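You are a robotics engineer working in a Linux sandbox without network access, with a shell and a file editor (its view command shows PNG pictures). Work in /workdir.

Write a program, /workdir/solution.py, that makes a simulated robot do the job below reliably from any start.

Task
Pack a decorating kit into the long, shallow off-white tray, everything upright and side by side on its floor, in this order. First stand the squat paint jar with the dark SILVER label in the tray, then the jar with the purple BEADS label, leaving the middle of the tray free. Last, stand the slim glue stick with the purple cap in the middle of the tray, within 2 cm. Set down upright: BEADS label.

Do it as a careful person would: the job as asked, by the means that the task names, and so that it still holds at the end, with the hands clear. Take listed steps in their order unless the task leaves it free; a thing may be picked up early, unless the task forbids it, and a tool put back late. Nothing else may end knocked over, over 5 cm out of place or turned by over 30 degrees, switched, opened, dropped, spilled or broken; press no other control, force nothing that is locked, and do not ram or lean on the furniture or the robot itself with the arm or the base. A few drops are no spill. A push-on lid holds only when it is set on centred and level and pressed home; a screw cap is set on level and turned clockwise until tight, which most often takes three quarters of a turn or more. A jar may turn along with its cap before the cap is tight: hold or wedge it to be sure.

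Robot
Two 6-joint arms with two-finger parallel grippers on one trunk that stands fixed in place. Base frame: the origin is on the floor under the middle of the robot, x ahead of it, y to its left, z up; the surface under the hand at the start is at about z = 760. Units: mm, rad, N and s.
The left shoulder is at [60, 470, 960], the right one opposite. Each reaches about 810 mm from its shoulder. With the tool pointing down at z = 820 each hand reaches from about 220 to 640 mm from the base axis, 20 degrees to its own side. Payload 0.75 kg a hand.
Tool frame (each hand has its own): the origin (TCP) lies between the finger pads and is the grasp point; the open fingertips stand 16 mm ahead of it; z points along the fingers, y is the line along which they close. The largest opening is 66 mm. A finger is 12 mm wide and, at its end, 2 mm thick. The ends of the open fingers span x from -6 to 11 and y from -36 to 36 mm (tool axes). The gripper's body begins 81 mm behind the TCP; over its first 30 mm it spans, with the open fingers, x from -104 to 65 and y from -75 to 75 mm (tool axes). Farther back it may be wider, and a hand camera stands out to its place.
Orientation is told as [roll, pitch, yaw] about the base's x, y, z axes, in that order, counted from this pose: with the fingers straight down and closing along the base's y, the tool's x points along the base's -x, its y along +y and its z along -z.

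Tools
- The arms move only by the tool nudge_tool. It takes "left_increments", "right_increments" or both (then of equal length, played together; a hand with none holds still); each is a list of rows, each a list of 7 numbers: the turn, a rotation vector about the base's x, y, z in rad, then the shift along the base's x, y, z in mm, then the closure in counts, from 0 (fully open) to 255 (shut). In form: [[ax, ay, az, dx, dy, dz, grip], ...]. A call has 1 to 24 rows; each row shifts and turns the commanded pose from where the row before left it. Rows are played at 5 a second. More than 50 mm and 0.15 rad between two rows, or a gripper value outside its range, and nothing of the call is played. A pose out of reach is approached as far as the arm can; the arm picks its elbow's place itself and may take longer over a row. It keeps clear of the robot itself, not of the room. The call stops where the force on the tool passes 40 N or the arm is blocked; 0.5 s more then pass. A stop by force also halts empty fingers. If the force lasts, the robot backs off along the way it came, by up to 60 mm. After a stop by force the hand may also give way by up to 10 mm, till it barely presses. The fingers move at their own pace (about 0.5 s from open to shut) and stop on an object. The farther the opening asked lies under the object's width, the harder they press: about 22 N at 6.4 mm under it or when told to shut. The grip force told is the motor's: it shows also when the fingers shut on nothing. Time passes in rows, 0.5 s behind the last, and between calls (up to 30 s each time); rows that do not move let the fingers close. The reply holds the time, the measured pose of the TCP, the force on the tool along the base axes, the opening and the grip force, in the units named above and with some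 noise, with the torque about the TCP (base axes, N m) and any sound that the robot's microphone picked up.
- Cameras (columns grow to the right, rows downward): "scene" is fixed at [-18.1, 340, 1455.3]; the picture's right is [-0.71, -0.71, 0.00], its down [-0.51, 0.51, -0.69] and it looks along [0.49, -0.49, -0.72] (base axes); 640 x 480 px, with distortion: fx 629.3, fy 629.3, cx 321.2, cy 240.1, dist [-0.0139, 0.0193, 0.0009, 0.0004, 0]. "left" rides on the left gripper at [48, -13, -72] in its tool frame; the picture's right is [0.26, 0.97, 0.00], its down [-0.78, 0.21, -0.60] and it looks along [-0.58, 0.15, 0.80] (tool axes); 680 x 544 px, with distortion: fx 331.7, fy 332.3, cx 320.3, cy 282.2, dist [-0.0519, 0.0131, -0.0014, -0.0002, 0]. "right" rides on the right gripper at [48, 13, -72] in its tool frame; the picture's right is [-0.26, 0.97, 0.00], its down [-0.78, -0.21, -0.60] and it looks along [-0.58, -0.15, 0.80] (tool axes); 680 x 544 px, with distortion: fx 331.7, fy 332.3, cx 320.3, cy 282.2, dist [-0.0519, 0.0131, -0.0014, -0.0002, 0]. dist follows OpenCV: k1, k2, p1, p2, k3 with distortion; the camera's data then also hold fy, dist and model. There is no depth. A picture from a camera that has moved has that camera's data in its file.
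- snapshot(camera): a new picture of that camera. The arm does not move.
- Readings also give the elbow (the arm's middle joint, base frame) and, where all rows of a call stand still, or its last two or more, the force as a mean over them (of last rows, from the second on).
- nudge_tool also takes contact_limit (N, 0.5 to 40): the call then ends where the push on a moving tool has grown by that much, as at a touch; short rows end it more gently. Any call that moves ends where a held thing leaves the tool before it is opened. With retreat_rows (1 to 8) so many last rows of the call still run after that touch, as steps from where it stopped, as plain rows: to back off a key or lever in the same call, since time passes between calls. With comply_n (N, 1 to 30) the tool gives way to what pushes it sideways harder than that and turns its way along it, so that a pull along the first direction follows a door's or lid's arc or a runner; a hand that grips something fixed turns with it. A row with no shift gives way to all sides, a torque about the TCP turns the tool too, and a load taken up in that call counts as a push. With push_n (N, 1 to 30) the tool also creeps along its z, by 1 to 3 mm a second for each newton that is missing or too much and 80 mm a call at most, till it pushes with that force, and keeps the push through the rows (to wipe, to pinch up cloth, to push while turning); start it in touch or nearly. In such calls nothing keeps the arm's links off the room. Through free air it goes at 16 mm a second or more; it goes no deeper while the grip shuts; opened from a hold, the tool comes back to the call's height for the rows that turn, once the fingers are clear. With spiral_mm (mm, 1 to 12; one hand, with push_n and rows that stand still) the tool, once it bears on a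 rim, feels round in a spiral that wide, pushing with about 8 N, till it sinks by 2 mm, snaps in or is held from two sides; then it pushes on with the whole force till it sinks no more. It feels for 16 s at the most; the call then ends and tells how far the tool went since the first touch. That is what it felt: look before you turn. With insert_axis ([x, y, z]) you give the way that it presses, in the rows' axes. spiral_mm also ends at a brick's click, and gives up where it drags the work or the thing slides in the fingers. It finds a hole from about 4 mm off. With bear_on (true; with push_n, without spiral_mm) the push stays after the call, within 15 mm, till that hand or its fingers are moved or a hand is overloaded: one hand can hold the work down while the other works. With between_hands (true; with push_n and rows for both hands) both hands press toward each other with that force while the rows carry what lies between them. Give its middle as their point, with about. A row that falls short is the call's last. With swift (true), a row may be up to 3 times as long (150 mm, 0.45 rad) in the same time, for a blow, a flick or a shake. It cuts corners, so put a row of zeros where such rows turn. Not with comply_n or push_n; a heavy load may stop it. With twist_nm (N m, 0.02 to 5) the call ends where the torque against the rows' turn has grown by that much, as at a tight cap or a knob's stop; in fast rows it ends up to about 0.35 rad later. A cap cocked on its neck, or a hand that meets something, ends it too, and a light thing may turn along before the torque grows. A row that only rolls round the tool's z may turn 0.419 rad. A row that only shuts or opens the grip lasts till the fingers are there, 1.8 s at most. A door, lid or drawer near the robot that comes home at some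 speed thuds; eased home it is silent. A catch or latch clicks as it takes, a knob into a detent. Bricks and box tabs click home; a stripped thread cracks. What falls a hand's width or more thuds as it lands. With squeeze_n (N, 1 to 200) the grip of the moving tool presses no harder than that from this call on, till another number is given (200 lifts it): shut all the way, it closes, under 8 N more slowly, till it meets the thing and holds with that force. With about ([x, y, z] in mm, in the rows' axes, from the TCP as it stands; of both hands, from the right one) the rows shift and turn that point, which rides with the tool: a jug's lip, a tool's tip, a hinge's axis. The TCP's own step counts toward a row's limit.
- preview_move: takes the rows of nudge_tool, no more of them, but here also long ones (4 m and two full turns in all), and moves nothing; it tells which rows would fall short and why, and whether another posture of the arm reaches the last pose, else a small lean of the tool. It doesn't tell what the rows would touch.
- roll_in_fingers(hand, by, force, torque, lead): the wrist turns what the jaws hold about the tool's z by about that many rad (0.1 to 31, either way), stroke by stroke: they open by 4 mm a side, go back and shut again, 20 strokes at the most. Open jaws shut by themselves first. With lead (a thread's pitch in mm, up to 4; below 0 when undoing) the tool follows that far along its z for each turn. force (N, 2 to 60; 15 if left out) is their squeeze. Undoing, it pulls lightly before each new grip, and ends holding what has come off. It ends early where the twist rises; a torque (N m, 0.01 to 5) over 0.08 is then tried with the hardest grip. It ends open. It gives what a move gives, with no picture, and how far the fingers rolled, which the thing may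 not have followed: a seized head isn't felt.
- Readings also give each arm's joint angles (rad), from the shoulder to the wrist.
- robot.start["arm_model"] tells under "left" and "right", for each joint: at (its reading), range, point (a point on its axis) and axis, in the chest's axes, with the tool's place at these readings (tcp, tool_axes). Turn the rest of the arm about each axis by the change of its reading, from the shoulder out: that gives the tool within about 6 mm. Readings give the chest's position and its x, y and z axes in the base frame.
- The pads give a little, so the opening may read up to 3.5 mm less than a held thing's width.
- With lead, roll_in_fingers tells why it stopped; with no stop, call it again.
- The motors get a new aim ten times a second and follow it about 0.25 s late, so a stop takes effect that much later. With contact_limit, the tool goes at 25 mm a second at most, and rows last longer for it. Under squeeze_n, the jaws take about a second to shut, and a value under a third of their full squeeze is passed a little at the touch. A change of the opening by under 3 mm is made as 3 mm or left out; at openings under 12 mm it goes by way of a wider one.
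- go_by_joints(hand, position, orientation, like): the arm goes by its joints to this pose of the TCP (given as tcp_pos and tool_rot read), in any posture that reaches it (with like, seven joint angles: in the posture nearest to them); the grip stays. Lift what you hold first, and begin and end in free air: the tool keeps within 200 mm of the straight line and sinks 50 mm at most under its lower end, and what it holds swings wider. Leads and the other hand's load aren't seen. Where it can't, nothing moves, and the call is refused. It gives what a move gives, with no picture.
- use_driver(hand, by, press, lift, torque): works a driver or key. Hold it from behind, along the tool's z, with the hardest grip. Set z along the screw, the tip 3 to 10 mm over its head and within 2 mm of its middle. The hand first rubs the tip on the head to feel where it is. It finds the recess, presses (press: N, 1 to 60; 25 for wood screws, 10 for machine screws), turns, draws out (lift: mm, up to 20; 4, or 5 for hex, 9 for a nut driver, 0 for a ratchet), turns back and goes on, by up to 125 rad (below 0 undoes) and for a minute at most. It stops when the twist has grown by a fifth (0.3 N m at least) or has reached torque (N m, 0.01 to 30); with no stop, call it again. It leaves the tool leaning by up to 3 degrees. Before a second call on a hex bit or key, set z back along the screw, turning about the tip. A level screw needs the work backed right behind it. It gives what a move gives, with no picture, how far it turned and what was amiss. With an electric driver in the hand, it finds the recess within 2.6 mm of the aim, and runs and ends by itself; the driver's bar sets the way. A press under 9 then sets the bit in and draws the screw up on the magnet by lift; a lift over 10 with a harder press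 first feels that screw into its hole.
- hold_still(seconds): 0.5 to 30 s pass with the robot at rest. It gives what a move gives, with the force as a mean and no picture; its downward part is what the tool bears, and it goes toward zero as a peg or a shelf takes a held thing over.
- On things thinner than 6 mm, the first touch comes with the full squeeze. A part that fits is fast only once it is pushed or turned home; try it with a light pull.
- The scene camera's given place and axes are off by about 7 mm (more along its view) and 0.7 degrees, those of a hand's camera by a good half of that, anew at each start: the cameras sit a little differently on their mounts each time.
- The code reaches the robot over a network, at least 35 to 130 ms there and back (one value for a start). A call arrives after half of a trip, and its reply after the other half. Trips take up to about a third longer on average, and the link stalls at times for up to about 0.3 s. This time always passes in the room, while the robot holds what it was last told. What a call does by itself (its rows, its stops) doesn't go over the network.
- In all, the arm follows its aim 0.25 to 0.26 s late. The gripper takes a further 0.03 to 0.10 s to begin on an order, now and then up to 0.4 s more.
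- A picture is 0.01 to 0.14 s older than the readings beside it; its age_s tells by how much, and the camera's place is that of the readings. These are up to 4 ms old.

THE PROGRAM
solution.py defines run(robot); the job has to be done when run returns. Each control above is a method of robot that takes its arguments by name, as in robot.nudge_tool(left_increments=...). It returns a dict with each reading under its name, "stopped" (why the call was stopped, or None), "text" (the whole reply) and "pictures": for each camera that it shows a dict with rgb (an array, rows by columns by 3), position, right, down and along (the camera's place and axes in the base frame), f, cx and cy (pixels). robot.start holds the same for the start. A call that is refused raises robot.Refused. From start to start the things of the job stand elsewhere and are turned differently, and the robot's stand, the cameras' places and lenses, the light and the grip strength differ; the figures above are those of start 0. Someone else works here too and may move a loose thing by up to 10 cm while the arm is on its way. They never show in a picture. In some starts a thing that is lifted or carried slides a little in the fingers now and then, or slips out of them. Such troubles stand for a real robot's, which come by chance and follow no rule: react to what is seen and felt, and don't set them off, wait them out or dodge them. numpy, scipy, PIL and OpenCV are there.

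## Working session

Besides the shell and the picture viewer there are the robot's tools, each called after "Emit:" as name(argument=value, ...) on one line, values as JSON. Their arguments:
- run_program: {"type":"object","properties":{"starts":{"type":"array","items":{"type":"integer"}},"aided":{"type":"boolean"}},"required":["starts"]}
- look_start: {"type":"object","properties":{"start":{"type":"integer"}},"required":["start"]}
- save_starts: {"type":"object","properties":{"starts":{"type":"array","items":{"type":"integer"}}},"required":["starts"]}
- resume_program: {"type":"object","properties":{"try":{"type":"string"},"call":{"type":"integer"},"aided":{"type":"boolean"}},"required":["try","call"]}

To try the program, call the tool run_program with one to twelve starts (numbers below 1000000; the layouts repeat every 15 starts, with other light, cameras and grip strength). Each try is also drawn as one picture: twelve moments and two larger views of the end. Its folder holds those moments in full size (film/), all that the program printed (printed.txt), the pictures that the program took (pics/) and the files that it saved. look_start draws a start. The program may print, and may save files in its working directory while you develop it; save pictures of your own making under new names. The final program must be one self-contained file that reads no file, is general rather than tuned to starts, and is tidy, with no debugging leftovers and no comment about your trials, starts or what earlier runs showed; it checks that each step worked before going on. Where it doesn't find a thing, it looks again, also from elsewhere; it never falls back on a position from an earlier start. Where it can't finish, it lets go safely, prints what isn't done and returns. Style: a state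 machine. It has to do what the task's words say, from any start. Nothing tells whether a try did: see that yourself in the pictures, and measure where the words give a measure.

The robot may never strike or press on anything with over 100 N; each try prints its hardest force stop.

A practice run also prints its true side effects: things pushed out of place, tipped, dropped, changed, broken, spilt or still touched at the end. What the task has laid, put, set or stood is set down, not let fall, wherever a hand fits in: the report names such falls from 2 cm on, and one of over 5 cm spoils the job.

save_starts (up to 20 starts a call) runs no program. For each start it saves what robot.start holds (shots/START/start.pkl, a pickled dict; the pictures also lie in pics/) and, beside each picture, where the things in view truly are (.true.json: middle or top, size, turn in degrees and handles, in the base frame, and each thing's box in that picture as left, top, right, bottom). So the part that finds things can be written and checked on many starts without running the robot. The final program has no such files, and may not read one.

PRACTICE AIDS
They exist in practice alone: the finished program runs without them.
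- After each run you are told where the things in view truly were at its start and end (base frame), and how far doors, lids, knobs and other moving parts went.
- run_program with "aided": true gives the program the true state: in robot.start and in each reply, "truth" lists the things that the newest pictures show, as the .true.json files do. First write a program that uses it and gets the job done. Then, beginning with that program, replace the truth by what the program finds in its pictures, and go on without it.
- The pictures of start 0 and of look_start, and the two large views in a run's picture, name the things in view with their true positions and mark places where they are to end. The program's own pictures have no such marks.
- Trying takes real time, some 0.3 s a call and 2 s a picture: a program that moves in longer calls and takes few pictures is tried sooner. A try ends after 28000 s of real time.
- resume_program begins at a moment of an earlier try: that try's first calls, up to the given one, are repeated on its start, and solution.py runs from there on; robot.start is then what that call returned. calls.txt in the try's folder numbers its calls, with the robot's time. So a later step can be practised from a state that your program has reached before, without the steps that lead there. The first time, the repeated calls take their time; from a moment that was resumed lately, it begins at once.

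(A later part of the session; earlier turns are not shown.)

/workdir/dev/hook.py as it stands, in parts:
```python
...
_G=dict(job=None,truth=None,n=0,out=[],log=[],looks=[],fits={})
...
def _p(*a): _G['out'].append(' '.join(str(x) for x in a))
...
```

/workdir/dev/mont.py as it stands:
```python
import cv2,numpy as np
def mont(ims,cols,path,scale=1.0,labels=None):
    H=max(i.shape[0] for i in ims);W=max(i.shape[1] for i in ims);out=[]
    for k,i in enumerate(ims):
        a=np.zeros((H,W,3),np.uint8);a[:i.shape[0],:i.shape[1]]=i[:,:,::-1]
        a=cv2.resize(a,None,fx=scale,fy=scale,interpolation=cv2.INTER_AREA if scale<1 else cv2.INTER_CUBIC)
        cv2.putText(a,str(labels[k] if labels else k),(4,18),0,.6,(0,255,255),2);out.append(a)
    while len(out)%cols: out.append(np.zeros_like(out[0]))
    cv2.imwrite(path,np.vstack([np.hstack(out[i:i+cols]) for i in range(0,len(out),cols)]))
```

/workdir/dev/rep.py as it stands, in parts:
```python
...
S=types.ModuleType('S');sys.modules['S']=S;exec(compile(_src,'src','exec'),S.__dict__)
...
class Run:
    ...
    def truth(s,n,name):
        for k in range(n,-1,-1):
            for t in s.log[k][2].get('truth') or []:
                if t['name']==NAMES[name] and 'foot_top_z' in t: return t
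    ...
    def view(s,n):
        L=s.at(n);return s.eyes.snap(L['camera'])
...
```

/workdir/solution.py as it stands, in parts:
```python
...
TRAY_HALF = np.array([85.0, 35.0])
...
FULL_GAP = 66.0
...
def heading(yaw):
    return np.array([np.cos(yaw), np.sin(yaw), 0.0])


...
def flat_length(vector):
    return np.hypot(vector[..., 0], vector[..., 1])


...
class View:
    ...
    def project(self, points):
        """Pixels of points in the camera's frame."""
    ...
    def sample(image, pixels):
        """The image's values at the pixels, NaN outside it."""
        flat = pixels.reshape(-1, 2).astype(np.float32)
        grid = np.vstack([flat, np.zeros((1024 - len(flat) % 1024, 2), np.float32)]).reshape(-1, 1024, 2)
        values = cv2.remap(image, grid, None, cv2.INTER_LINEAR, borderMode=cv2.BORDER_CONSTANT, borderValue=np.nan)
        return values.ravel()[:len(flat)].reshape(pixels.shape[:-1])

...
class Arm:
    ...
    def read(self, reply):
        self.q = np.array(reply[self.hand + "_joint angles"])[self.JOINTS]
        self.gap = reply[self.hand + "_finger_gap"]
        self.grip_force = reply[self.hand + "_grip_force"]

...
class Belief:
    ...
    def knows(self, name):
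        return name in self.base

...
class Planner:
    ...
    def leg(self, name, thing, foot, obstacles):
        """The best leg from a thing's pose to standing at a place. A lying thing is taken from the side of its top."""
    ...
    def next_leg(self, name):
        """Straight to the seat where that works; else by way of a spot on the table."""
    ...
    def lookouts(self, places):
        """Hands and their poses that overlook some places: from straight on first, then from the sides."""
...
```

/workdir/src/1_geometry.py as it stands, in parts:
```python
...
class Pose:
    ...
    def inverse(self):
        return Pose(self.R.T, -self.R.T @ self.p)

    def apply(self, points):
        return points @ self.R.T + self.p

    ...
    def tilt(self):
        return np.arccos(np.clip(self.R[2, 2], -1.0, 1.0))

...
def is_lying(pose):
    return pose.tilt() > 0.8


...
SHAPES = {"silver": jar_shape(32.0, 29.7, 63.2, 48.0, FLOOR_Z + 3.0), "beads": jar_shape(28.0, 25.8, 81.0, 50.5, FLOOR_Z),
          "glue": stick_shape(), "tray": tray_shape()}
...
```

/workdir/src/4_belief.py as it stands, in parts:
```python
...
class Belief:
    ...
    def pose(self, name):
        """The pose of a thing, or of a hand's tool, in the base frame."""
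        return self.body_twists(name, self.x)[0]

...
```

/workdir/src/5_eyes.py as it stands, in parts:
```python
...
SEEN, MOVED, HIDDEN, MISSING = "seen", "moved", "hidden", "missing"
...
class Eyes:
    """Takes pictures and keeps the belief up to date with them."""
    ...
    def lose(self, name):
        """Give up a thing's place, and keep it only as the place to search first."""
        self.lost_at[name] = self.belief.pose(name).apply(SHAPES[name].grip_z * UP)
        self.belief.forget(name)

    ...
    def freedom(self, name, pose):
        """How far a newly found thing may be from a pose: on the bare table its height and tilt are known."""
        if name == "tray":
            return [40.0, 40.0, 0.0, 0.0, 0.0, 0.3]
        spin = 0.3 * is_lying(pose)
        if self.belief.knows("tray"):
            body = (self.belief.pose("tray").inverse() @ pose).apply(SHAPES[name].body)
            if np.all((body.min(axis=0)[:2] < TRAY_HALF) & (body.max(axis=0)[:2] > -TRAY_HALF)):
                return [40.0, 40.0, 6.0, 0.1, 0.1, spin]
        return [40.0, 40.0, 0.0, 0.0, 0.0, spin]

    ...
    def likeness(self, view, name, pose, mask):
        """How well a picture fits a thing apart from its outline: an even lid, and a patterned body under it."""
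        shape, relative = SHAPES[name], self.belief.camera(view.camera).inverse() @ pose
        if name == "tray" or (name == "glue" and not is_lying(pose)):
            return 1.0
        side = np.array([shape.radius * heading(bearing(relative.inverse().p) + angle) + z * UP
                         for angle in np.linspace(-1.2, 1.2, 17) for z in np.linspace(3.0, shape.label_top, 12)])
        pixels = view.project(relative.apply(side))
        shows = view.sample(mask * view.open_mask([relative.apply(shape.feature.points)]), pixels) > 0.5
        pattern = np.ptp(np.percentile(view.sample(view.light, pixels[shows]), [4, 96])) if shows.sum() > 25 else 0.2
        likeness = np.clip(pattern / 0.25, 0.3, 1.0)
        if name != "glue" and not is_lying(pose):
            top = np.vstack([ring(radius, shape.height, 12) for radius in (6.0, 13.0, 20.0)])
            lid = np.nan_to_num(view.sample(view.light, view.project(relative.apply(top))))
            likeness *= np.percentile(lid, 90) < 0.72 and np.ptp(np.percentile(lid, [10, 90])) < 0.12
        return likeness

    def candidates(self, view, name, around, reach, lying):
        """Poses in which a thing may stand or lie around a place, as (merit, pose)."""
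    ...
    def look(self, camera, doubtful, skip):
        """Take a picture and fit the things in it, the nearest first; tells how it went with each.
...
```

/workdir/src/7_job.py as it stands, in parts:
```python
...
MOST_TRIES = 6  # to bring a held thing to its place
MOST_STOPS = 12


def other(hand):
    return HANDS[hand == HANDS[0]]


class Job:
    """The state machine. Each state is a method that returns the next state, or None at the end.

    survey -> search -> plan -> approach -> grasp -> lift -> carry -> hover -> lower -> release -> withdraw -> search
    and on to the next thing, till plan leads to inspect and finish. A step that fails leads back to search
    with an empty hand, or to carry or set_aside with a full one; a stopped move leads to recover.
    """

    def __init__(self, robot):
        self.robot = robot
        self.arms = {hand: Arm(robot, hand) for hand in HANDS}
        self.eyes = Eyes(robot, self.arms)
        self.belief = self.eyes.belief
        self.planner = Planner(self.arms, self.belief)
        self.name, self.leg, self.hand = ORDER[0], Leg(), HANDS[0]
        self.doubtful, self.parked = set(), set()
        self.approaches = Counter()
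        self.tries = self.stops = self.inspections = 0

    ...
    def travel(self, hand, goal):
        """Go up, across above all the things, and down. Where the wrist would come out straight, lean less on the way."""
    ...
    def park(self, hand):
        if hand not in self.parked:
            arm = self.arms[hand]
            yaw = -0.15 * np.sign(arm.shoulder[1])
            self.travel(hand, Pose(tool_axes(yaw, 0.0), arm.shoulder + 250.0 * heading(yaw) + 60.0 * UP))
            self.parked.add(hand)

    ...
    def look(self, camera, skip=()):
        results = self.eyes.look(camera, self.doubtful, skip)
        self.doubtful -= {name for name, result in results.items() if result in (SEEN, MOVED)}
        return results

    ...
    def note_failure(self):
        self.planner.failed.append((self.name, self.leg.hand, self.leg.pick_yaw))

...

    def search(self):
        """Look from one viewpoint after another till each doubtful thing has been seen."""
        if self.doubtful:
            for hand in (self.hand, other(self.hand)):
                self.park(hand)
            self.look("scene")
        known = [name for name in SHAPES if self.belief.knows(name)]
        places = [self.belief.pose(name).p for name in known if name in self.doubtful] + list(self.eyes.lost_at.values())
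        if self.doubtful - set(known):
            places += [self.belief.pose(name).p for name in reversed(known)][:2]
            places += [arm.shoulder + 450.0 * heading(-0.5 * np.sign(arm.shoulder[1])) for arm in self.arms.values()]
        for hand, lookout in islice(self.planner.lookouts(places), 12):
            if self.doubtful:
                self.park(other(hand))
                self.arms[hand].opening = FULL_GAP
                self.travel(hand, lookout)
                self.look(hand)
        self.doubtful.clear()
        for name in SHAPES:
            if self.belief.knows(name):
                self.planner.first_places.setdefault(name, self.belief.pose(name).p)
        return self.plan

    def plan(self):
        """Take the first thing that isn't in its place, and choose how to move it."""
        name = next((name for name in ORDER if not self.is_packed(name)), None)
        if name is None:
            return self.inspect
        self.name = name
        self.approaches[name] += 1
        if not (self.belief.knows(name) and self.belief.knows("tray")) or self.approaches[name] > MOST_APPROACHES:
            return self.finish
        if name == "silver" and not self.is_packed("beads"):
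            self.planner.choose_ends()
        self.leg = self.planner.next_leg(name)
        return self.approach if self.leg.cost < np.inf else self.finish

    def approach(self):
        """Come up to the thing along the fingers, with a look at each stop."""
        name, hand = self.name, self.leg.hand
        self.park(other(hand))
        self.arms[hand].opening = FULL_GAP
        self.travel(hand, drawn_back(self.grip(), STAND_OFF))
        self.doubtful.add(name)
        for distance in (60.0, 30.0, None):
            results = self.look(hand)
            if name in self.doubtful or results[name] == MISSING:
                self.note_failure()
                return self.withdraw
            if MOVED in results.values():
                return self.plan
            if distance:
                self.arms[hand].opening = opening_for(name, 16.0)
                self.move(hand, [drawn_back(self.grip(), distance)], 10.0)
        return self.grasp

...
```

```bash
cd /workdir && cat dev/hook.py dev/rep.py dev/s.py dev/m.py build.sh; ls runs | tail -20; cat runs/014_start18/dbg.txt | tail -40; cat runs/014_start18/printed.txt
```

```text
# ======== dev hook (not in the final file)
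import pickle as _pk, time as _tm, traceback as _tb
_N=dict(silver='silver paint jar',beads='bead jar',glue='glue stick',tray='emblem tray')
_G=dict(job=None,truth=None,n=0,out=[],log=[],looks=[],fits={})
np.set_printoptions(precision=1,suppress=True,linewidth=220)
def _p(*a): _G['out'].append(' '.join(str(x) for x in a))
def _truth(n):
    for t in _G['truth'] or []:
        if t['name']==_N[n] and 'centre' in t and 'foot_top_z' in t: return t
class _Rb:
    def __init__(s,r): s.r=r;s.start=r.start;s.Refused=r.Refused;_G['truth']=r.start.get('truth');_G['log'].append(('start',{},s.pack(r.start)))
    def pack(s,r):
        r=dict(r);r['pictures']={c:{**p,'rgb':cv2.imencode('.png',p['rgb'])[1]} for c,p in r.get('pictures',{}).items()};return r
    def __getattr__(s,k):
        def f(**kw):
            r=getattr(s.r,k)(**kw);_G['n']+=1;_G['log'].append((k,kw,s.pack(r)))
            if r.get('truth'): _G['truth']=r['truth']
            if r.get('stopped'): _p('   #%d STOPPED'%_G['n'],r['stopped'],'gaps',r['left_finger_gap'],r['right_finger_gap'])
            ex=[l for l in r['text'].split('\n') if k!='snapshot' and not l.startswith(('t:','left_','right_','chest','left joints','right joints','truth','stopped'))]
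            if ex: _p('   #%d TEXT'%_G['n'],' / '.join(ex)[:300])
            return r
        return f
def _wrap(cls,name,after=None,before=None):
    o=getattr(cls,name)
    def f(s,*a,**k):
        if before: before(s,*a,**k)
        r=o(s,*a,**k)
        if after: after(s,r,*a,**k)
        return r
    f.__name__=name;setattr(cls,name,f)
def _rel():
    j=_G['job'];B=j.belief;s=''
    if not B.knows(j.name): return s
    h=j.hand;P=B.pose(j.name);T=B.pose(h);ih=T.inverse().apply(P.apply(SHAPES[j.name].grip_z*UP))-PINCH
    s+=f' inhand{ih} gap{j.arms[h].gap}'
    if B.knows('tray'): s+=f" intray{B.pose('tray').inverse().apply(P.p)} tilt{np.degrees(P.tilt()):.1f}"
    return s
def _tru():
    j=_G['job'];s='';t,y=_truth(j.name),_truth('tray')
    if t and y:
        d=turn(-np.radians(y['yaw'])*UP)@(np.array(t['centre'])-y['centre'])
        if j.belief.knows('tray'): d=d*np.sign(j.belief.pose('tray').R[:,0]@heading(np.radians(y['yaw'])))
        s+=f" TRUE{d[:2]} z{t['foot_top_z'][0]-760:.0f} t{t['tilt']} tray{y['centre'][:2]},{y['yaw']:.0f},t{y['tilt']}"
    elif t: s+=f" TRUEat{t['centre']} t{t['tilt']}"
    return s
def _overlay(view,eyes,res):
    B=eyes.belief;im=cv2.imdecode(_G['log'][-1][2]['pictures'][view.camera]['rgb'],1)[:,:,::-1].copy()
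    cam=B.camera(view.camera).inverse()
    for n in SHAPES:
        if B.knows(n):
            m=eyes.mask(view,n);o=view.outline(SHAPES[n].feature,cam@B.pose(n))
            for u,k in zip(o.pixels[::2],view.sample(m,o.pixels[::2]) if len(o) else []):
                if np.abs(u).max()<3000: cv2.circle(im,tuple(np.round(u).astype(int)),1,{SEEN:(0,255,0),MOVED:(0,255,255),HIDDEN:(255,255,0),MISSING:(0,0,255)}[res[n]] if k>.5 else (255,120,0),-1)
            if n!='tray':
                u=view.project((cam@B.pose(n)).p)
                if np.abs(u).max()<3000: cv2.drawMarker(im,tuple(np.round(u).astype(int)),(255,0,255),0,8)
    cv2.imwrite('o_%03d.jpg'%_G['n'],im,[1,88])
def _prelook(s,camera,doubtful,skip):
    B=s.belief;_G['t0']=_tm.process_time()
    _G['looks'].append(dict(n=_G['n']+1,camera=camera,doubtful=set(doubtful),skip=set(skip),x=B.x.copy(),P=B.P.copy(),base={k:(v.R,v.p) for k,v in B.base.items()},holder=dict(B.holder),
      last_q=dict(B.last_q),q={h:a.q for h,a in s.arms.items()},gap={h:a.gap for h,a in s.arms.items()},lost=dict(s.lost_at),unc=set(s.uncalibrated)))
def _look(s,r,camera,*a,**k):
    t=_tm.process_time()-_G['t0'];_overlay(_G['view'],s,r);_G['looks'][-1]['res']=dict(r)
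    _p('   #%d look'%_G['n'],camera[0] if camera!='scene' else 'S',' '.join(f"{n[0]}:{v[:4]}{_G['fits'].get(n,('',''))[1]}" for n,v in r.items() if v!=HIDDEN or n in _G['fits']),_rel(),_tru(),'%.0fs'%t if t>2 else '')
def _snap(s,r,*a): _G['view']=r;_G['fits']={}
def _fit(s,r,view,name,*a,**k):
    if name not in _G['fits'] or r.merit()>_G['fits'][name][0]: _G['fits'][name]=(r.merit(),'(%.2f/%d/%.0f)'%(r.support,r.inliers,r.surprise))
def _move(s,r,hand,poses,*a,**k):
    T=s.belief.pose(hand);R=turn(-bearing(T.p-s.arms[hand].shoulder)*UP)
    _p('   #%d move'%_G['n'],hand[0],poses[-1].p,'err(r,t,z)',R@(T.p-poses[-1].p),'lead',np.round(1000*s.arms[hand].lead()).astype(int))
def _trim(s,r,ch): _p('   #%d trim'%_G['n'],{k:round(1000*float(v),1) for k,v in ch.items()},'got',np.round(1000*(s.q-_G['q0'])).astype(int))
def _q0(s,*a): _G['q0']=s.q.copy()
_wrap(Eyes,'look',_look,_prelook);_wrap(Eyes,'snap',_snap);_wrap(Belief,'fit',_fit);_wrap(Job,'move',_move);_wrap(Arm,'trim',_trim,_q0)
_wrap(Arm,'dip',lambda s,r,a:_p('   #%d dip'%_G['n'],round(1000*a),'got',np.round(1000*(s.q-_G['q0'])).astype(int),_rel()),_q0)
for _s in 'survey search plan approach grasp withdraw lift carry hover lower release set_aside put_down recover inspect finish'.split():
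    _wrap(Job,_s,before=lambda s,_s=_s:_p(_s.upper(),s.name,(f'{s.leg.hand} c{s.leg.cost:.1f} lean{np.degrees(s.leg.lean):.0f} yaw{np.degrees(s.leg.pick_yaw):.0f}/{np.degrees(s.leg.place_yaw):.0f} spot{s.leg.spot}' if _s=='approach' else sorted(s.doubtful) if _s=='search' else '')))
def run(robot):
    try:
        _G['job']=Job(_Rb(robot));_G['job'].run()
    except BaseException:
        _p(_tb.format_exc());print(_tb.format_exc()[-400:])
    open('dbg.txt','w').write('\n'.join(_G['out'])+'\n');_pk.dump(_G['log'],open('log.pkl','wb'));_pk.dump(_G['looks'],open('looks.pkl','wb'))
# offline replay of looks: from rep import *; R=Run('011_start1'); eyes,view,L=R.at(50)
import sys,glob,pickle,types,os
sys.path.insert(0,'/workdir/dev')
import numpy as np, cv2
_src=''.join(open(f).read() for f in sorted(glob.glob('/workdir/src/*.py')))
S=types.ModuleType('S');sys.modules['S']=S;exec(compile(_src,'src','exec'),S.__dict__)
np.set_printoptions(precision=2,suppress=True,linewidth=200)
NAMES=dict(silver='silver paint jar',beads='bead jar',glue='glue stick',tray='emblem tray')
def unpack(r):
    r=dict(r);r['pictures']={c:{**p,'rgb':cv2.imdecode(p['rgb'],1)} for c,p in r.get('pictures',{}).items()};return r
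class Run:
    def __init__(s,d):
        s.d=glob.glob(f'/workdir/runs/{d}')[0] if not os.path.isdir(d) else d;s.log=pickle.load(open(s.d+'/log.pkl','rb'));s.looks={l['n']:l for l in pickle.load(open(s.d+'/looks.pkl','rb'))}
        s.start=unpack(s.log[0][2]);s.arms={h:S.Arm(s,h) for h in S.HANDS};s.eyes=S.Eyes(s,s.arms);s.n=0
    def snapshot(s,camera): return unpack(s.log[s.n][2])
    def truth(s,n,name):
        for k in range(n,-1,-1):
            for t in s.log[k][2].get('truth') or []:
                if t['name']==NAMES[name] and 'foot_top_z' in t: return t
    def at(s,n):
        L=s.looks[n];s.n=n;B=s.eyes.belief;B.x=L['x'].copy();B.P=L['P'].copy();B.base={k:S.Pose(*v) for k,v in L['base'].items()};B.holder=dict(L['holder']);B.last_q=dict(L['last_q'])
        for h in S.HANDS: s.arms[h].q=L['q'][h];s.arms[h].gap=L['gap'][h]
        s.eyes.lost_at=dict(L['lost']);s.eyes.uncalibrated=set(L['unc']);return L
    def view(s,n):
        L=s.at(n);return s.eyes.snap(L['camera'])
    def rgb(s,n): return s.snapshot(None)['pictures'][s.looks[n]['camera']]['rgb']
def gray(ch,lo,hi): return cv2.cvtColor(np.clip((ch-lo)/(hi-lo)*255,0,255).astype(np.uint8),cv2.COLOR_GRAY2RGB)
# short digest of runs: python3 dev/s.py 009 010 ...
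import sys,glob,re
AB=dict(SURVEY='',SEARCH='',PLAN='',APPROACH='A',GRASP='g',WITHDRAW='w',LIFT='l',CARRY='c',HOVER='h',LOWER='d',RELEASE='R',SET_ASIDE='[ASIDE]',PUT_DOWN='[PUTDOWN]',RECOVER='[RECOVER]',INSPECT=' I',FINISH='F')
for a in sys.argv[1:]:
  for d in sorted(glob.glob(f'/workdir/runs/{a}*')):
    L=open(d+'/dbg.txt').read().split('\n');seq='';notes=[]
    for k,l in enumerate(L):
        w=l.split(' ')
        if w[0] in AB:
            seq+=(' '+w[1][0].upper()+w[2][0]+w[4][4:]+('*' if 'None' not in l else '')+':' if w[0]=='APPROACH' else '?'+''.join(x[0] for x in eval(l[l.index('['):])) if w[0]=='SEARCH' and '[]' not in l else AB[w[0]])
            if w[0]=='RELEASE':
                m=re.search(r'intray\[(.*?)\]',L[k-1])
                if m: seq+='(%s)'%','.join('%.0f'%float(x) for x in m.group(1).split())
        elif 'STOPPED' in l or 'TEXT' in l or 'Error' in l: notes.append(l.strip()[:110])
        elif ' look ' in l and (':move' in l or ':miss' in l): seq+='{%s%s %s}'%(w[3][1:],w[5] if w[5]=='S' else '',' '.join(x[0]+x[2:4] for x in re.findall(r'\w:(?:move|miss)',l)))
    print(d.split('/')[-1][4:],seq)
    for n in notes: print('     ',n)
import sys,cv2,glob
sys.path.insert(0,'/workdir/dev')
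from mont import mont
d=sys.argv[1];ns=sys.argv[2].split(',');sc=float(sys.argv[3]) if len(sys.argv)>3 else .6;cols=int(sys.argv[4]) if len(sys.argv)>4 else 3
d=glob.glob(f'/workdir/runs/{d}*')[0]
mont([cv2.imread(f'{d}/o_{int(n):03d}.jpg')[:,:,::-1] for n in ns],cols,'/workdir/m.png',sc,ns)
#!/bin/bash
cd /workdir; cat src/*.py > solution.py; [ "$1" = final ] || cat dev/hook.py >> solution.py
python3 -m py_compile solution.py
011_start1
011_start22
011_start4
012_start1
012_start10
012_start11
012_start12
012_start13
012_start14
012_start4
012_start9
013_start13
014_start10
014_start13
014_start14
014_start15
014_start17
014_start18
014_start20
014_start23
SURVEY silver 
SEARCH silver []
PLAN silver 
APPROACH silver left c0.3 lean20 yaw-38/-41 spotNone
   #2 move r [ 307.2 -432.6 1020.1] err(r,t,z) [-1.4  2.3  1.3] lead [-13 -21  -5   5   2 -14]
   #4 move l [401.6 200.1 917.9] err(r,t,z) [-1.5 -1.2 -1.6] lead [-5 -2  0  5 -8 -8]
   #5 look l s:seen(0.92/50/1) g:seen(0.81/15/4) t:seen(0.92/42/1)  inhand[-1.6  9.3 96.5] gap66.1 intray[100.3 138.2   0. ] tilt0.0  TRUE[101.1 136.9] z0 t0 tray[498.0, 34.0],-120,t0 
   #6 move l [402.1 194.9 880.3] err(r,t,z) [ 0.9 -0.1 -0.4] lead [-1 -4  2 -6 -3  8]
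   #7 look l s:seen(0.89/58/0) t:seen(0.94/38/0)  inhand[ 0.9 -0.  59.1] gap66.1 intray[100.2 138.    0. ] tilt0.0  TRUE[101.1 136.9] z0 t0 tray[498.0, 34.0],-120,t0 
   #8 move l [410.  188.7 852.2] err(r,t,z) [0.8 1.3 1.2] lead [  2  -4 -11   6 -10  -3]
   #9 look l s:seen(0.81/65/0) t:seen(0.94/39/0)  inhand[ 1.1 -1.7 30.5] gap66.1 intray[100.2 137.7   0. ] tilt0.0  TRUE[101.1 136.9] z0 t0 tray[498.0, 34.0],-120,t0 
GRASP silver 
   #10 trim {0: 3.4, 4: 4.0} got [ 2  2 -1 -7  0  9]
   #11 trim {0: 3.1, 4: 4.8} got [ 2  0  0  2  7 -2]
   #12 move l [418.1 182.2 824. ] err(r,t,z) [ 1.1 -0.4  1.8] lead [ -2   0 -16   4  -4   1]
   #13 look l s:seen(0.80/66/1) t:seen(0.90/36/1)  inhand[1.9 0.2 0.7] gap66.1 intray[100.  137.2   0. ] tilt0.0  TRUE[101.1 136.9] z0 t0 tray[498.0, 34.0],-120,t0 
LIFT silver 
   #15 look l s:seen(0.98/63/0) t:seen(0.95/33/0)  inhand[ 2.2 -0.1  0.3] gap57.4 intray[ 99.8 137.5   0.3] tilt0.2  TRUE[101.1 136.9] z0 t0 tray[498.0, 34.0],-120,t0 
   #16 move l [419.8 181.  857.1] err(r,t,z) [-1.6 -0.6 -3.2] lead [  0 -43 -19  -4   7   9]
   #17 look S b:seen(0.99/23/0) g:seen(0.84/20/0) t:seen(0.93/75/0)  inhand[ 2.2 -0.1  0.3] gap57.4 intray[ 99.5 139.9  28.9] tilt0.3  TRUE[100.1 138.6] z29 t0 tray[498.0, 34.0],-120,t0 
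   #18 look l s:seen(0.99/64/0) t:hidd(0.97/22/1)  inhand[ 2.2 -0.1  0.3] gap57.4 intray[ 99.4 139.5  29.3] tilt0.2  TRUE[100.1 138.6] z29 t0 tray[498.0, 34.0],-120,t0 
CARRY silver 
   #19 STOPPED stopped in row 8 (left hand): the held thing left the tool; the commanded pose is now the measured one gaps 0.0 66.1
RECOVER silver 
WITHDRAW silver 
   #22 move l [500.   78.6 896.6] err(r,t,z) [-0.8  1.  -5. ] lead [ -1 -52   5   2   0   0]
   #23 move l [484.9  92.3 953. ] err(r,t,z) [-0.5 -1.8  0.3] lead [ -3 -48   1   0   2   2]
   #24 look l s:hidd(0.90/45/1) t:seen(0.65/124/0)   TRUE[36.4 56.9] z-5 t21 tray[500.0, 31.0],-122,t0 6s
SEARCH silver ['silver']
   #25 move l [ 307.2  432.6 1020.1] err(r,t,z) [-1.   1.6  7.3] lead [  5 -22   5  -4   2  10]
   #26 look S s:move(0.79/20/3) b:seen(0.99/23/0) g:seen(0.86/20/0) t:seen(0.79/65/0)  inhand[-186.4 -305.9  231.7] gap65.5 intray[25.  28.3 38.4] tilt94.7  TRUEat[471.0, 92.0, 796.0] t21 4s
PLAN silver 
FINISH silver 
A move ended early: stopped in row 8 (left hand): the held thing left the tool; the commanded pose is now the measured one
Lost hold of the SILVER jar; looking for it.
Not done: the SILVER jar, the BEADS jar, the glue stick not standing in place in the tray.
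```

```bash
cd /workdir && python3 dev/m.py 014_start18 24,26 1.0 2
```

```text
(no output)
```

View /workdir/m.png

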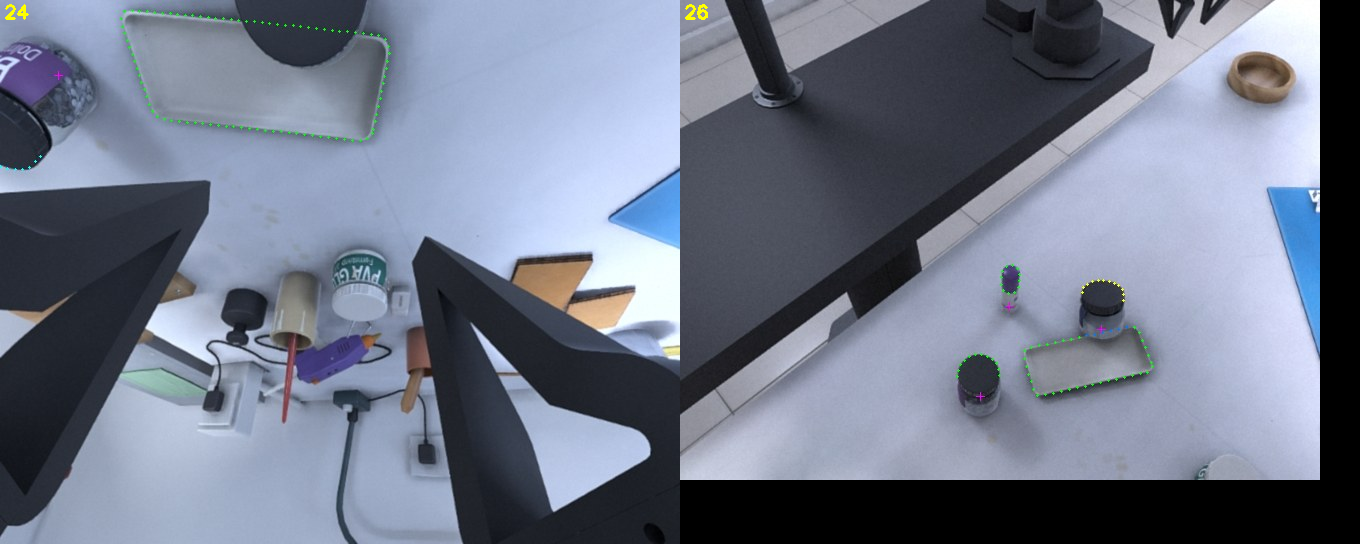

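```bash
cd /workdir && cat > /tmp/a.py <<'E'
import sys;sys.path.insert(0,'/workdir/dev')
from rep import *
import json
R=Run('014_start18')
def fr(self,name,pose):
    if name=='tray': return [40.,40,0,0,0,.3]
    spin=.3*S.is_lying(pose)
    body=(self.belief.pose('tray').inverse()@pose).apply(S.SHAPES[name].body)
    if np.all((body.min(axis=0)[:2]<S.TRAY_HALF+22)&(body.max(axis=0)[:2]>-S.TRAY_HALF-22)): return [40.,40,6,.2,.2,spin]
    return [40.,40,0,0,0,spin]
for mode in (0,1):
  if mode: S.Eyes.freedom=fr
  for n in (24,26):
    v=R.view(n);e=R.eyes
    for ly in (False,True):
        for m,p in sorted(e.candidates(v,'silver',e.lost_at['silver'],320.,ly),key=lambda a:-a[0])[:3]: print(mode,n,ly,round(m,2),p.apply(31*S.UP),np.degrees(p.tilt()).round(0),p.R[:,2])
print(R.truth(26,'silver'))
# start gaps
import glob
gaps=[]
for k in range(15):
    T={t['name']:t for t in json.load(open(glob.glob(f'/workdir/shots/{k}/pics/*scene*.true.json')[0])).get('things',[])} if 0 else None
E
OMP_NUM_THREADS=1 python3 /tmp/a.py; ls shots/3 shots/3/pics; head -c 900 shots/3/pics/*scene*.true.json; cat dev/moves.py
```

```text
0 24 False 0.0 [450.56  82.1  791.73] 6.0 [0.01 0.11 0.99]
0 24 False 0.0 [ 751.11 -181.25  791.  ] 0.0 [0. 0. 1.]
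0 24 True 0.31 [ 714.61 -182.1   792.  ] 90.0 [0.02 1.   0.  ]
0 24 True 0.3 [ 695.99 -144.06  792.  ] 90.0 [ 0.68 -0.73  0.  ]
0 26 False 0.76 [460.3   85.23 791.89] 5.0 [-0.09  0.01  1.  ]
0 26 True 0.79 [462.81  83.33 794.13] 93.0 [-0.57  0.82 -0.05]
0 26 True 0.63 [438.42 115.26 792.  ] 90.0 [ 0.61 -0.79  0.  ]
0 26 True 0.49 [458.69  95.23 791.22] 89.0 [-0.8  -0.6   0.02]
1 24 False 0.0 [450.39  81.   791.83] 9.0 [0.01 0.15 0.99]
1 24 False 0.0 [ 751.11 -181.25  791.  ] 0.0 [0. 0. 1.]
1 24 True 0.43 [446.16  91.09 803.49] 118.0 [ 0.48 -0.74 -0.47]
1 24 True 0.31 [ 714.61 -182.1   792.  ] 90.0 [0.02 1.   0.  ]
1 24 True 0.3 [ 695.99 -144.06  792.  ] 90.0 [ 0.68 -0.73  0.  ]
1 26 False 0.92 [462.16  84.88 792.46] 13.0 [-0.21  0.08  0.98]
1 26 True 0.75 [463.39  82.46 795.56] 95.0 [-0.57  0.82 -0.1 ]
1 26 True 0.46 [459.35  96.27 790.38] 86.0 [-0.79 -0.61  0.06]
1 26 True 0.23 [438.06 117.12 790.23] 83.0 [ 0.59 -0.8   0.11]
{'name': 'silver paint jar', 'centre': [471.0, 92.0, 796.0], 'size': [64.0, 64.0, 60.0], 'yaw': -111.0, 'tilt': 21, 'foot_top_z': [755.0, 837.0]}
shots/3:
pics
start.pkl

shots/3/pics:
000_left.json
000_left.png
000_left.true.json
000_right.json
000_right.png
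000_right.true.json
000_scene.json
000_scene.png
000_scene.true.json
{"time_s": 0.0, "things": [{"name": "silver paint jar", "centre": [430.0, 190.0, 790.0], "size": [64.0, 64.0, 60.0], "yaw": -90.0, "tilt": 0, "foot_top_z": [760.0, 820.0], "box": [422, 242, 470, 289]}, {"name": "emblem tray", "top": [498.0, 34.0, 763.0], "size": [152.0, 56.0], "yaw": -120.0}, {"name": "bead jar", "centre": [430.0, -110.0, 799.0], "size": [56.0, 56.0, 78.0], "yaw": -90.0, "tilt": 0, "foot_top_z": [760.0, 838.0], "box": [220, 327, 269, 377]}, {"name": "glue stick", "centre": [360.0, 17.0, 808.0], "size": [25.0, 24.0, 97.0], "yaw": 118.0, "tilt": 0, "foot_top_z": [760.0, 857.0], "box": [301, 230, 321, 289]}, {"name": "bead jar lid", "centre": [430.0, -110.0, 835.0], "size": [52.0, 52.0, 13.0], "yaw": -90.0, "tilt": 0, "foot_top_z": [828.0, 841.0], "box": [218, 306, 264, 349]}, {"name": "silver paint jar lid", "centre": [430.0, 190.0, 817.0], "size": [60.0, 59.0, 13.0], "yawimport sys,glob,pickle,numpy as np
for a in sys.argv[1:]:
  for d in sorted(glob.glob(f'/workdir/runs/{a}*')):
    L=pickle.load(open(d+'/log.pkl','rb'));last={};out=[]
    for k,(c,kw,r) in enumerate(L):
        for t in r.get('truth') or []:
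            if 'foot_top_z' not in t or 'lid' in t['name']: continue
            p=np.array(t['centre']);n=t['name']
            if n in last and np.linalg.norm(p-last[n][1])>12 and t['foot_top_z'][0]<762 and last[n][2]<762: out.append((n,last[n][0],k,last[n][1].tolist(),p.tolist(),t['yaw'],t['tilt']))
            last[n]=(k,p,t['foot_top_z'][0])
    print(d.split('/')[-1],out)
```

```bash
cd /workdir && python3 - <<'E'
import re
def sub(f,a,b):
    s=open(f).read();assert s.count(a)==1,(f,a,s.count(a));open(f,'w').write(s.replace(a,b))
f='src/5_eyes.py'
sub(f,'''        """How far a newly found thing may be from a pose: on the bare table its height and tilt are known."""''',
'''        """How far a newly found thing may be from a pose. Near the tray it may rest on the rim, elsewhere on the table only."""''')
sub(f,'''            if np.all((body.min(axis=0)[:2] < TRAY_HALF) & (body.max(axis=0)[:2] > -TRAY_HALF)):
                return [40.0, 40.0, 6.0, 0.1, 0.1, spin]''',
'''            if np.all(np.maximum(body.min(axis=0), -body.max(axis=0))[:2] < TRAY_HALF + 20.0):
                return [40.0, 40.0, 6.0, 0.2, 0.2, spin]''')
sub(f,'''            lid = np.nan_to_num(view.sample(view.light, view.project(relative.apply(top))))
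            likeness *= np.percentile(lid, 90) < 0.72 and np.ptp(np.percentile(lid, [10, 90])) < 0.12
''','''            pixels = view.project(relative.apply(top))
            lid = view.sample(view.light, pixels)[view.sample(mask, pixels) > 0.5]
            likeness *= len(lid) > 10 and np.percentile(lid, 90) < 0.72 and np.ptp(np.percentile(lid, [10, 90])) < 0.12
''')
f='src/7_job.py'
sub(f,'''        results = self.eyes.look(camera, self.doubtful, skip)
        self.doubtful -= {name for name, result in results.items() if result in (SEEN, MOVED)}
''','''        """A thing that is found in a new place stays in doubt till another picture shows it there."""
        results = self.eyes.look(camera, self.doubtful, skip)
        self.doubtful -= {name for name, result in results.items() if result == SEEN}
''')
s=open(f).read()
a=s.index('    def search(self):');b=s.index('    def plan(self):')
s=s[:a]+'''    def search(self):
        """With the hands out of the way, look from above for the things in doubt."""
        if self.doubtful:
            for hand in (self.hand, other(self.hand)):
                self.park(hand)
            self.look("scene")
        self.visited = []
        return self.scout

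    def scout(self):
        """Look with a hand's camera, from one viewpoint after another, till no thing is in doubt."""
        known = [name for name in SHAPES if self.belief.knows(name)]
        places = [self.belief.pose(name).p for name in known if name in self.doubtful] + list(self.eyes.lost_at.values())
        if self.doubtful - set(known):
            places += [self.belief.pose(name).p for name in reversed(known)][:2]
            places += [arm.shoulder + 450.0 * heading(-0.5 * np.sign(arm.shoulder[1])) for arm in self.arms.values()]
        for hand, lookout in self.planner.lookouts(places):
            if self.doubtful and len(self.visited) < MOST_LOOKOUTS and all(flat_length(lookout.p - p) > 45.0 for p in self.visited):
                self.visited.append(lookout.p)
                self.park(other(hand))
                self.arms[hand].opening = FULL_GAP
                self.travel(hand, lookout)
                self.look(hand)
                return self.scout
        self.doubtful.clear()
        for name in known:
            self.planner.first_places.setdefault(name, self.belief.pose(name).p)
        return self.plan

'''+s[b:]
open(f,'w').write(s)
sub(f,'''MOST_STOPS = 12
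''','''MOST_LOOKOUTS = 12  # in one search
MOST_STOPS = 12
''')
sub(f,'''        self.doubtful, self.parked = set(), set()
''','''        self.doubtful, self.parked, self.visited = set(), set(), []
''')
sub(f,'''        self.leg = self.planner.next_leg(name)
        return self.approach if self.leg.cost < np.inf else self.finish
''','''        self.leg = self.planner.next_leg(name)
        if self.leg.cost < np.inf:
            return self.approach
        self.approaches[name] += 2
        self.eyes.lose(name)
        self.doubtful |= {name, "tray"}
        return self.search
''')
sub(f,'''            results = self.look(hand)
            if name in self.doubtful or results[name] == MISSING:
                self.note_failure()
                return self.withdraw
            if MOVED in results.values():
                return self.plan
''','''            results = self.look(hand)
            if MOVED in results.values() and self.belief.knows(name):
                return self.plan
            if name in self.doubtful or results[name] == MISSING:
                self.note_failure()
                return self.withdraw
''')
sub(f,'survey -> search -> plan','survey -> search -> scout -> plan')
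sub(f,'''-> release -> withdraw -> search
    and on''','''-> release -> withdraw
    -> search and on''')
f='dev/hook.py'
sub(f,"'survey search plan","'survey search scout plan")
sub(f,"sorted(s.doubtful) if _s=='search'","sorted(s.doubtful) if _s in ('search','scout')")
sub(f,'''            r=getattr(s.r,k)(**kw);_G['n']+=1''','''            fake=_sabotage(k,kw)
            r=getattr(s.r,k)(**kw)
            if fake and not r['stopped']: r=dict(r);r['stopped']='INJECTED drop'
            _G['n']+=1''')
sub(f,'''class _Rb:''','''def _sabotage(k,kw):
    j=_G['job']
    if k!='nudge_tool' or not _SAB or _G.get('state')!='CARRY' or j.name in _G.setdefault('done',set()): return
    key=list(kw)[0];rows=kw[key]
    if len(rows)<6: return
    rng=_G.setdefault('rng',np.random.default_rng(int(abs(1000*np.sum(j.robot.start['left_tcp_pos'])))+_SAB.get('seed',0)))
    _G['done'].add(j.name)
    if rng.random()>_SAB.get(j.name,0): return
    n=int(len(rows)*rng.uniform(*_SAB.get('span',(.2,.95))));g=int(255*(1-min(66,SHAPES[j.name].grip_width+14)/66))
    kw[key]=rows[:n]+[r[:6]+[g] for r in (rows[n:]+[[0]*7]*3)[:3]]
    return True
class _Rb:''')
sub(f,"before=lambda s,_s=_s:_p(","before=lambda s,_s=_s:_G.update(state=_s.upper()) or _p(")
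sub('dev/s.py',"SEARCH='',","SEARCH='',SCOUT='',")
sub('dev/s.py',"if w[0]=='SEARCH' and '[]' not in l else","if w[0] in('SEARCH','SCOUT') and '[]' not in l else")
sub('dev/s.py',"else '?'+''.join","else '?!'[w[0]=='SCOUT']+''.join")
sub('dev/s.py',"notes.append(l.strip()[:110])","notes.append(l.strip().replace('the held thing left the tool; the commanded pose is now the measured one','SLIP')[:110])")
open('build.sh','w').write('''#!/bin/bash
# ./build.sh final | ./build.sh ["dict(glue=1,beads=.7,silver=.7,seed=0)"]
cd /workdir; cat src/*.py > solution.py; [ "$1" = final ] || { cat dev/hook.py >> solution.py; echo "_SAB=${1:-None}" >> solution.py; }
python3 -m py_compile solution.py
''')
E
./build.sh "dict(glue=1,beads=.6,silver=.6,seed=0)"; python3 dev/moves.py 014 | cut -c1-300
```

```text
014_start10 []
014_start13 []
014_start14 []
014_start15 []
014_start17 []
014_start18 []
014_start20 []
014_start23 []
```

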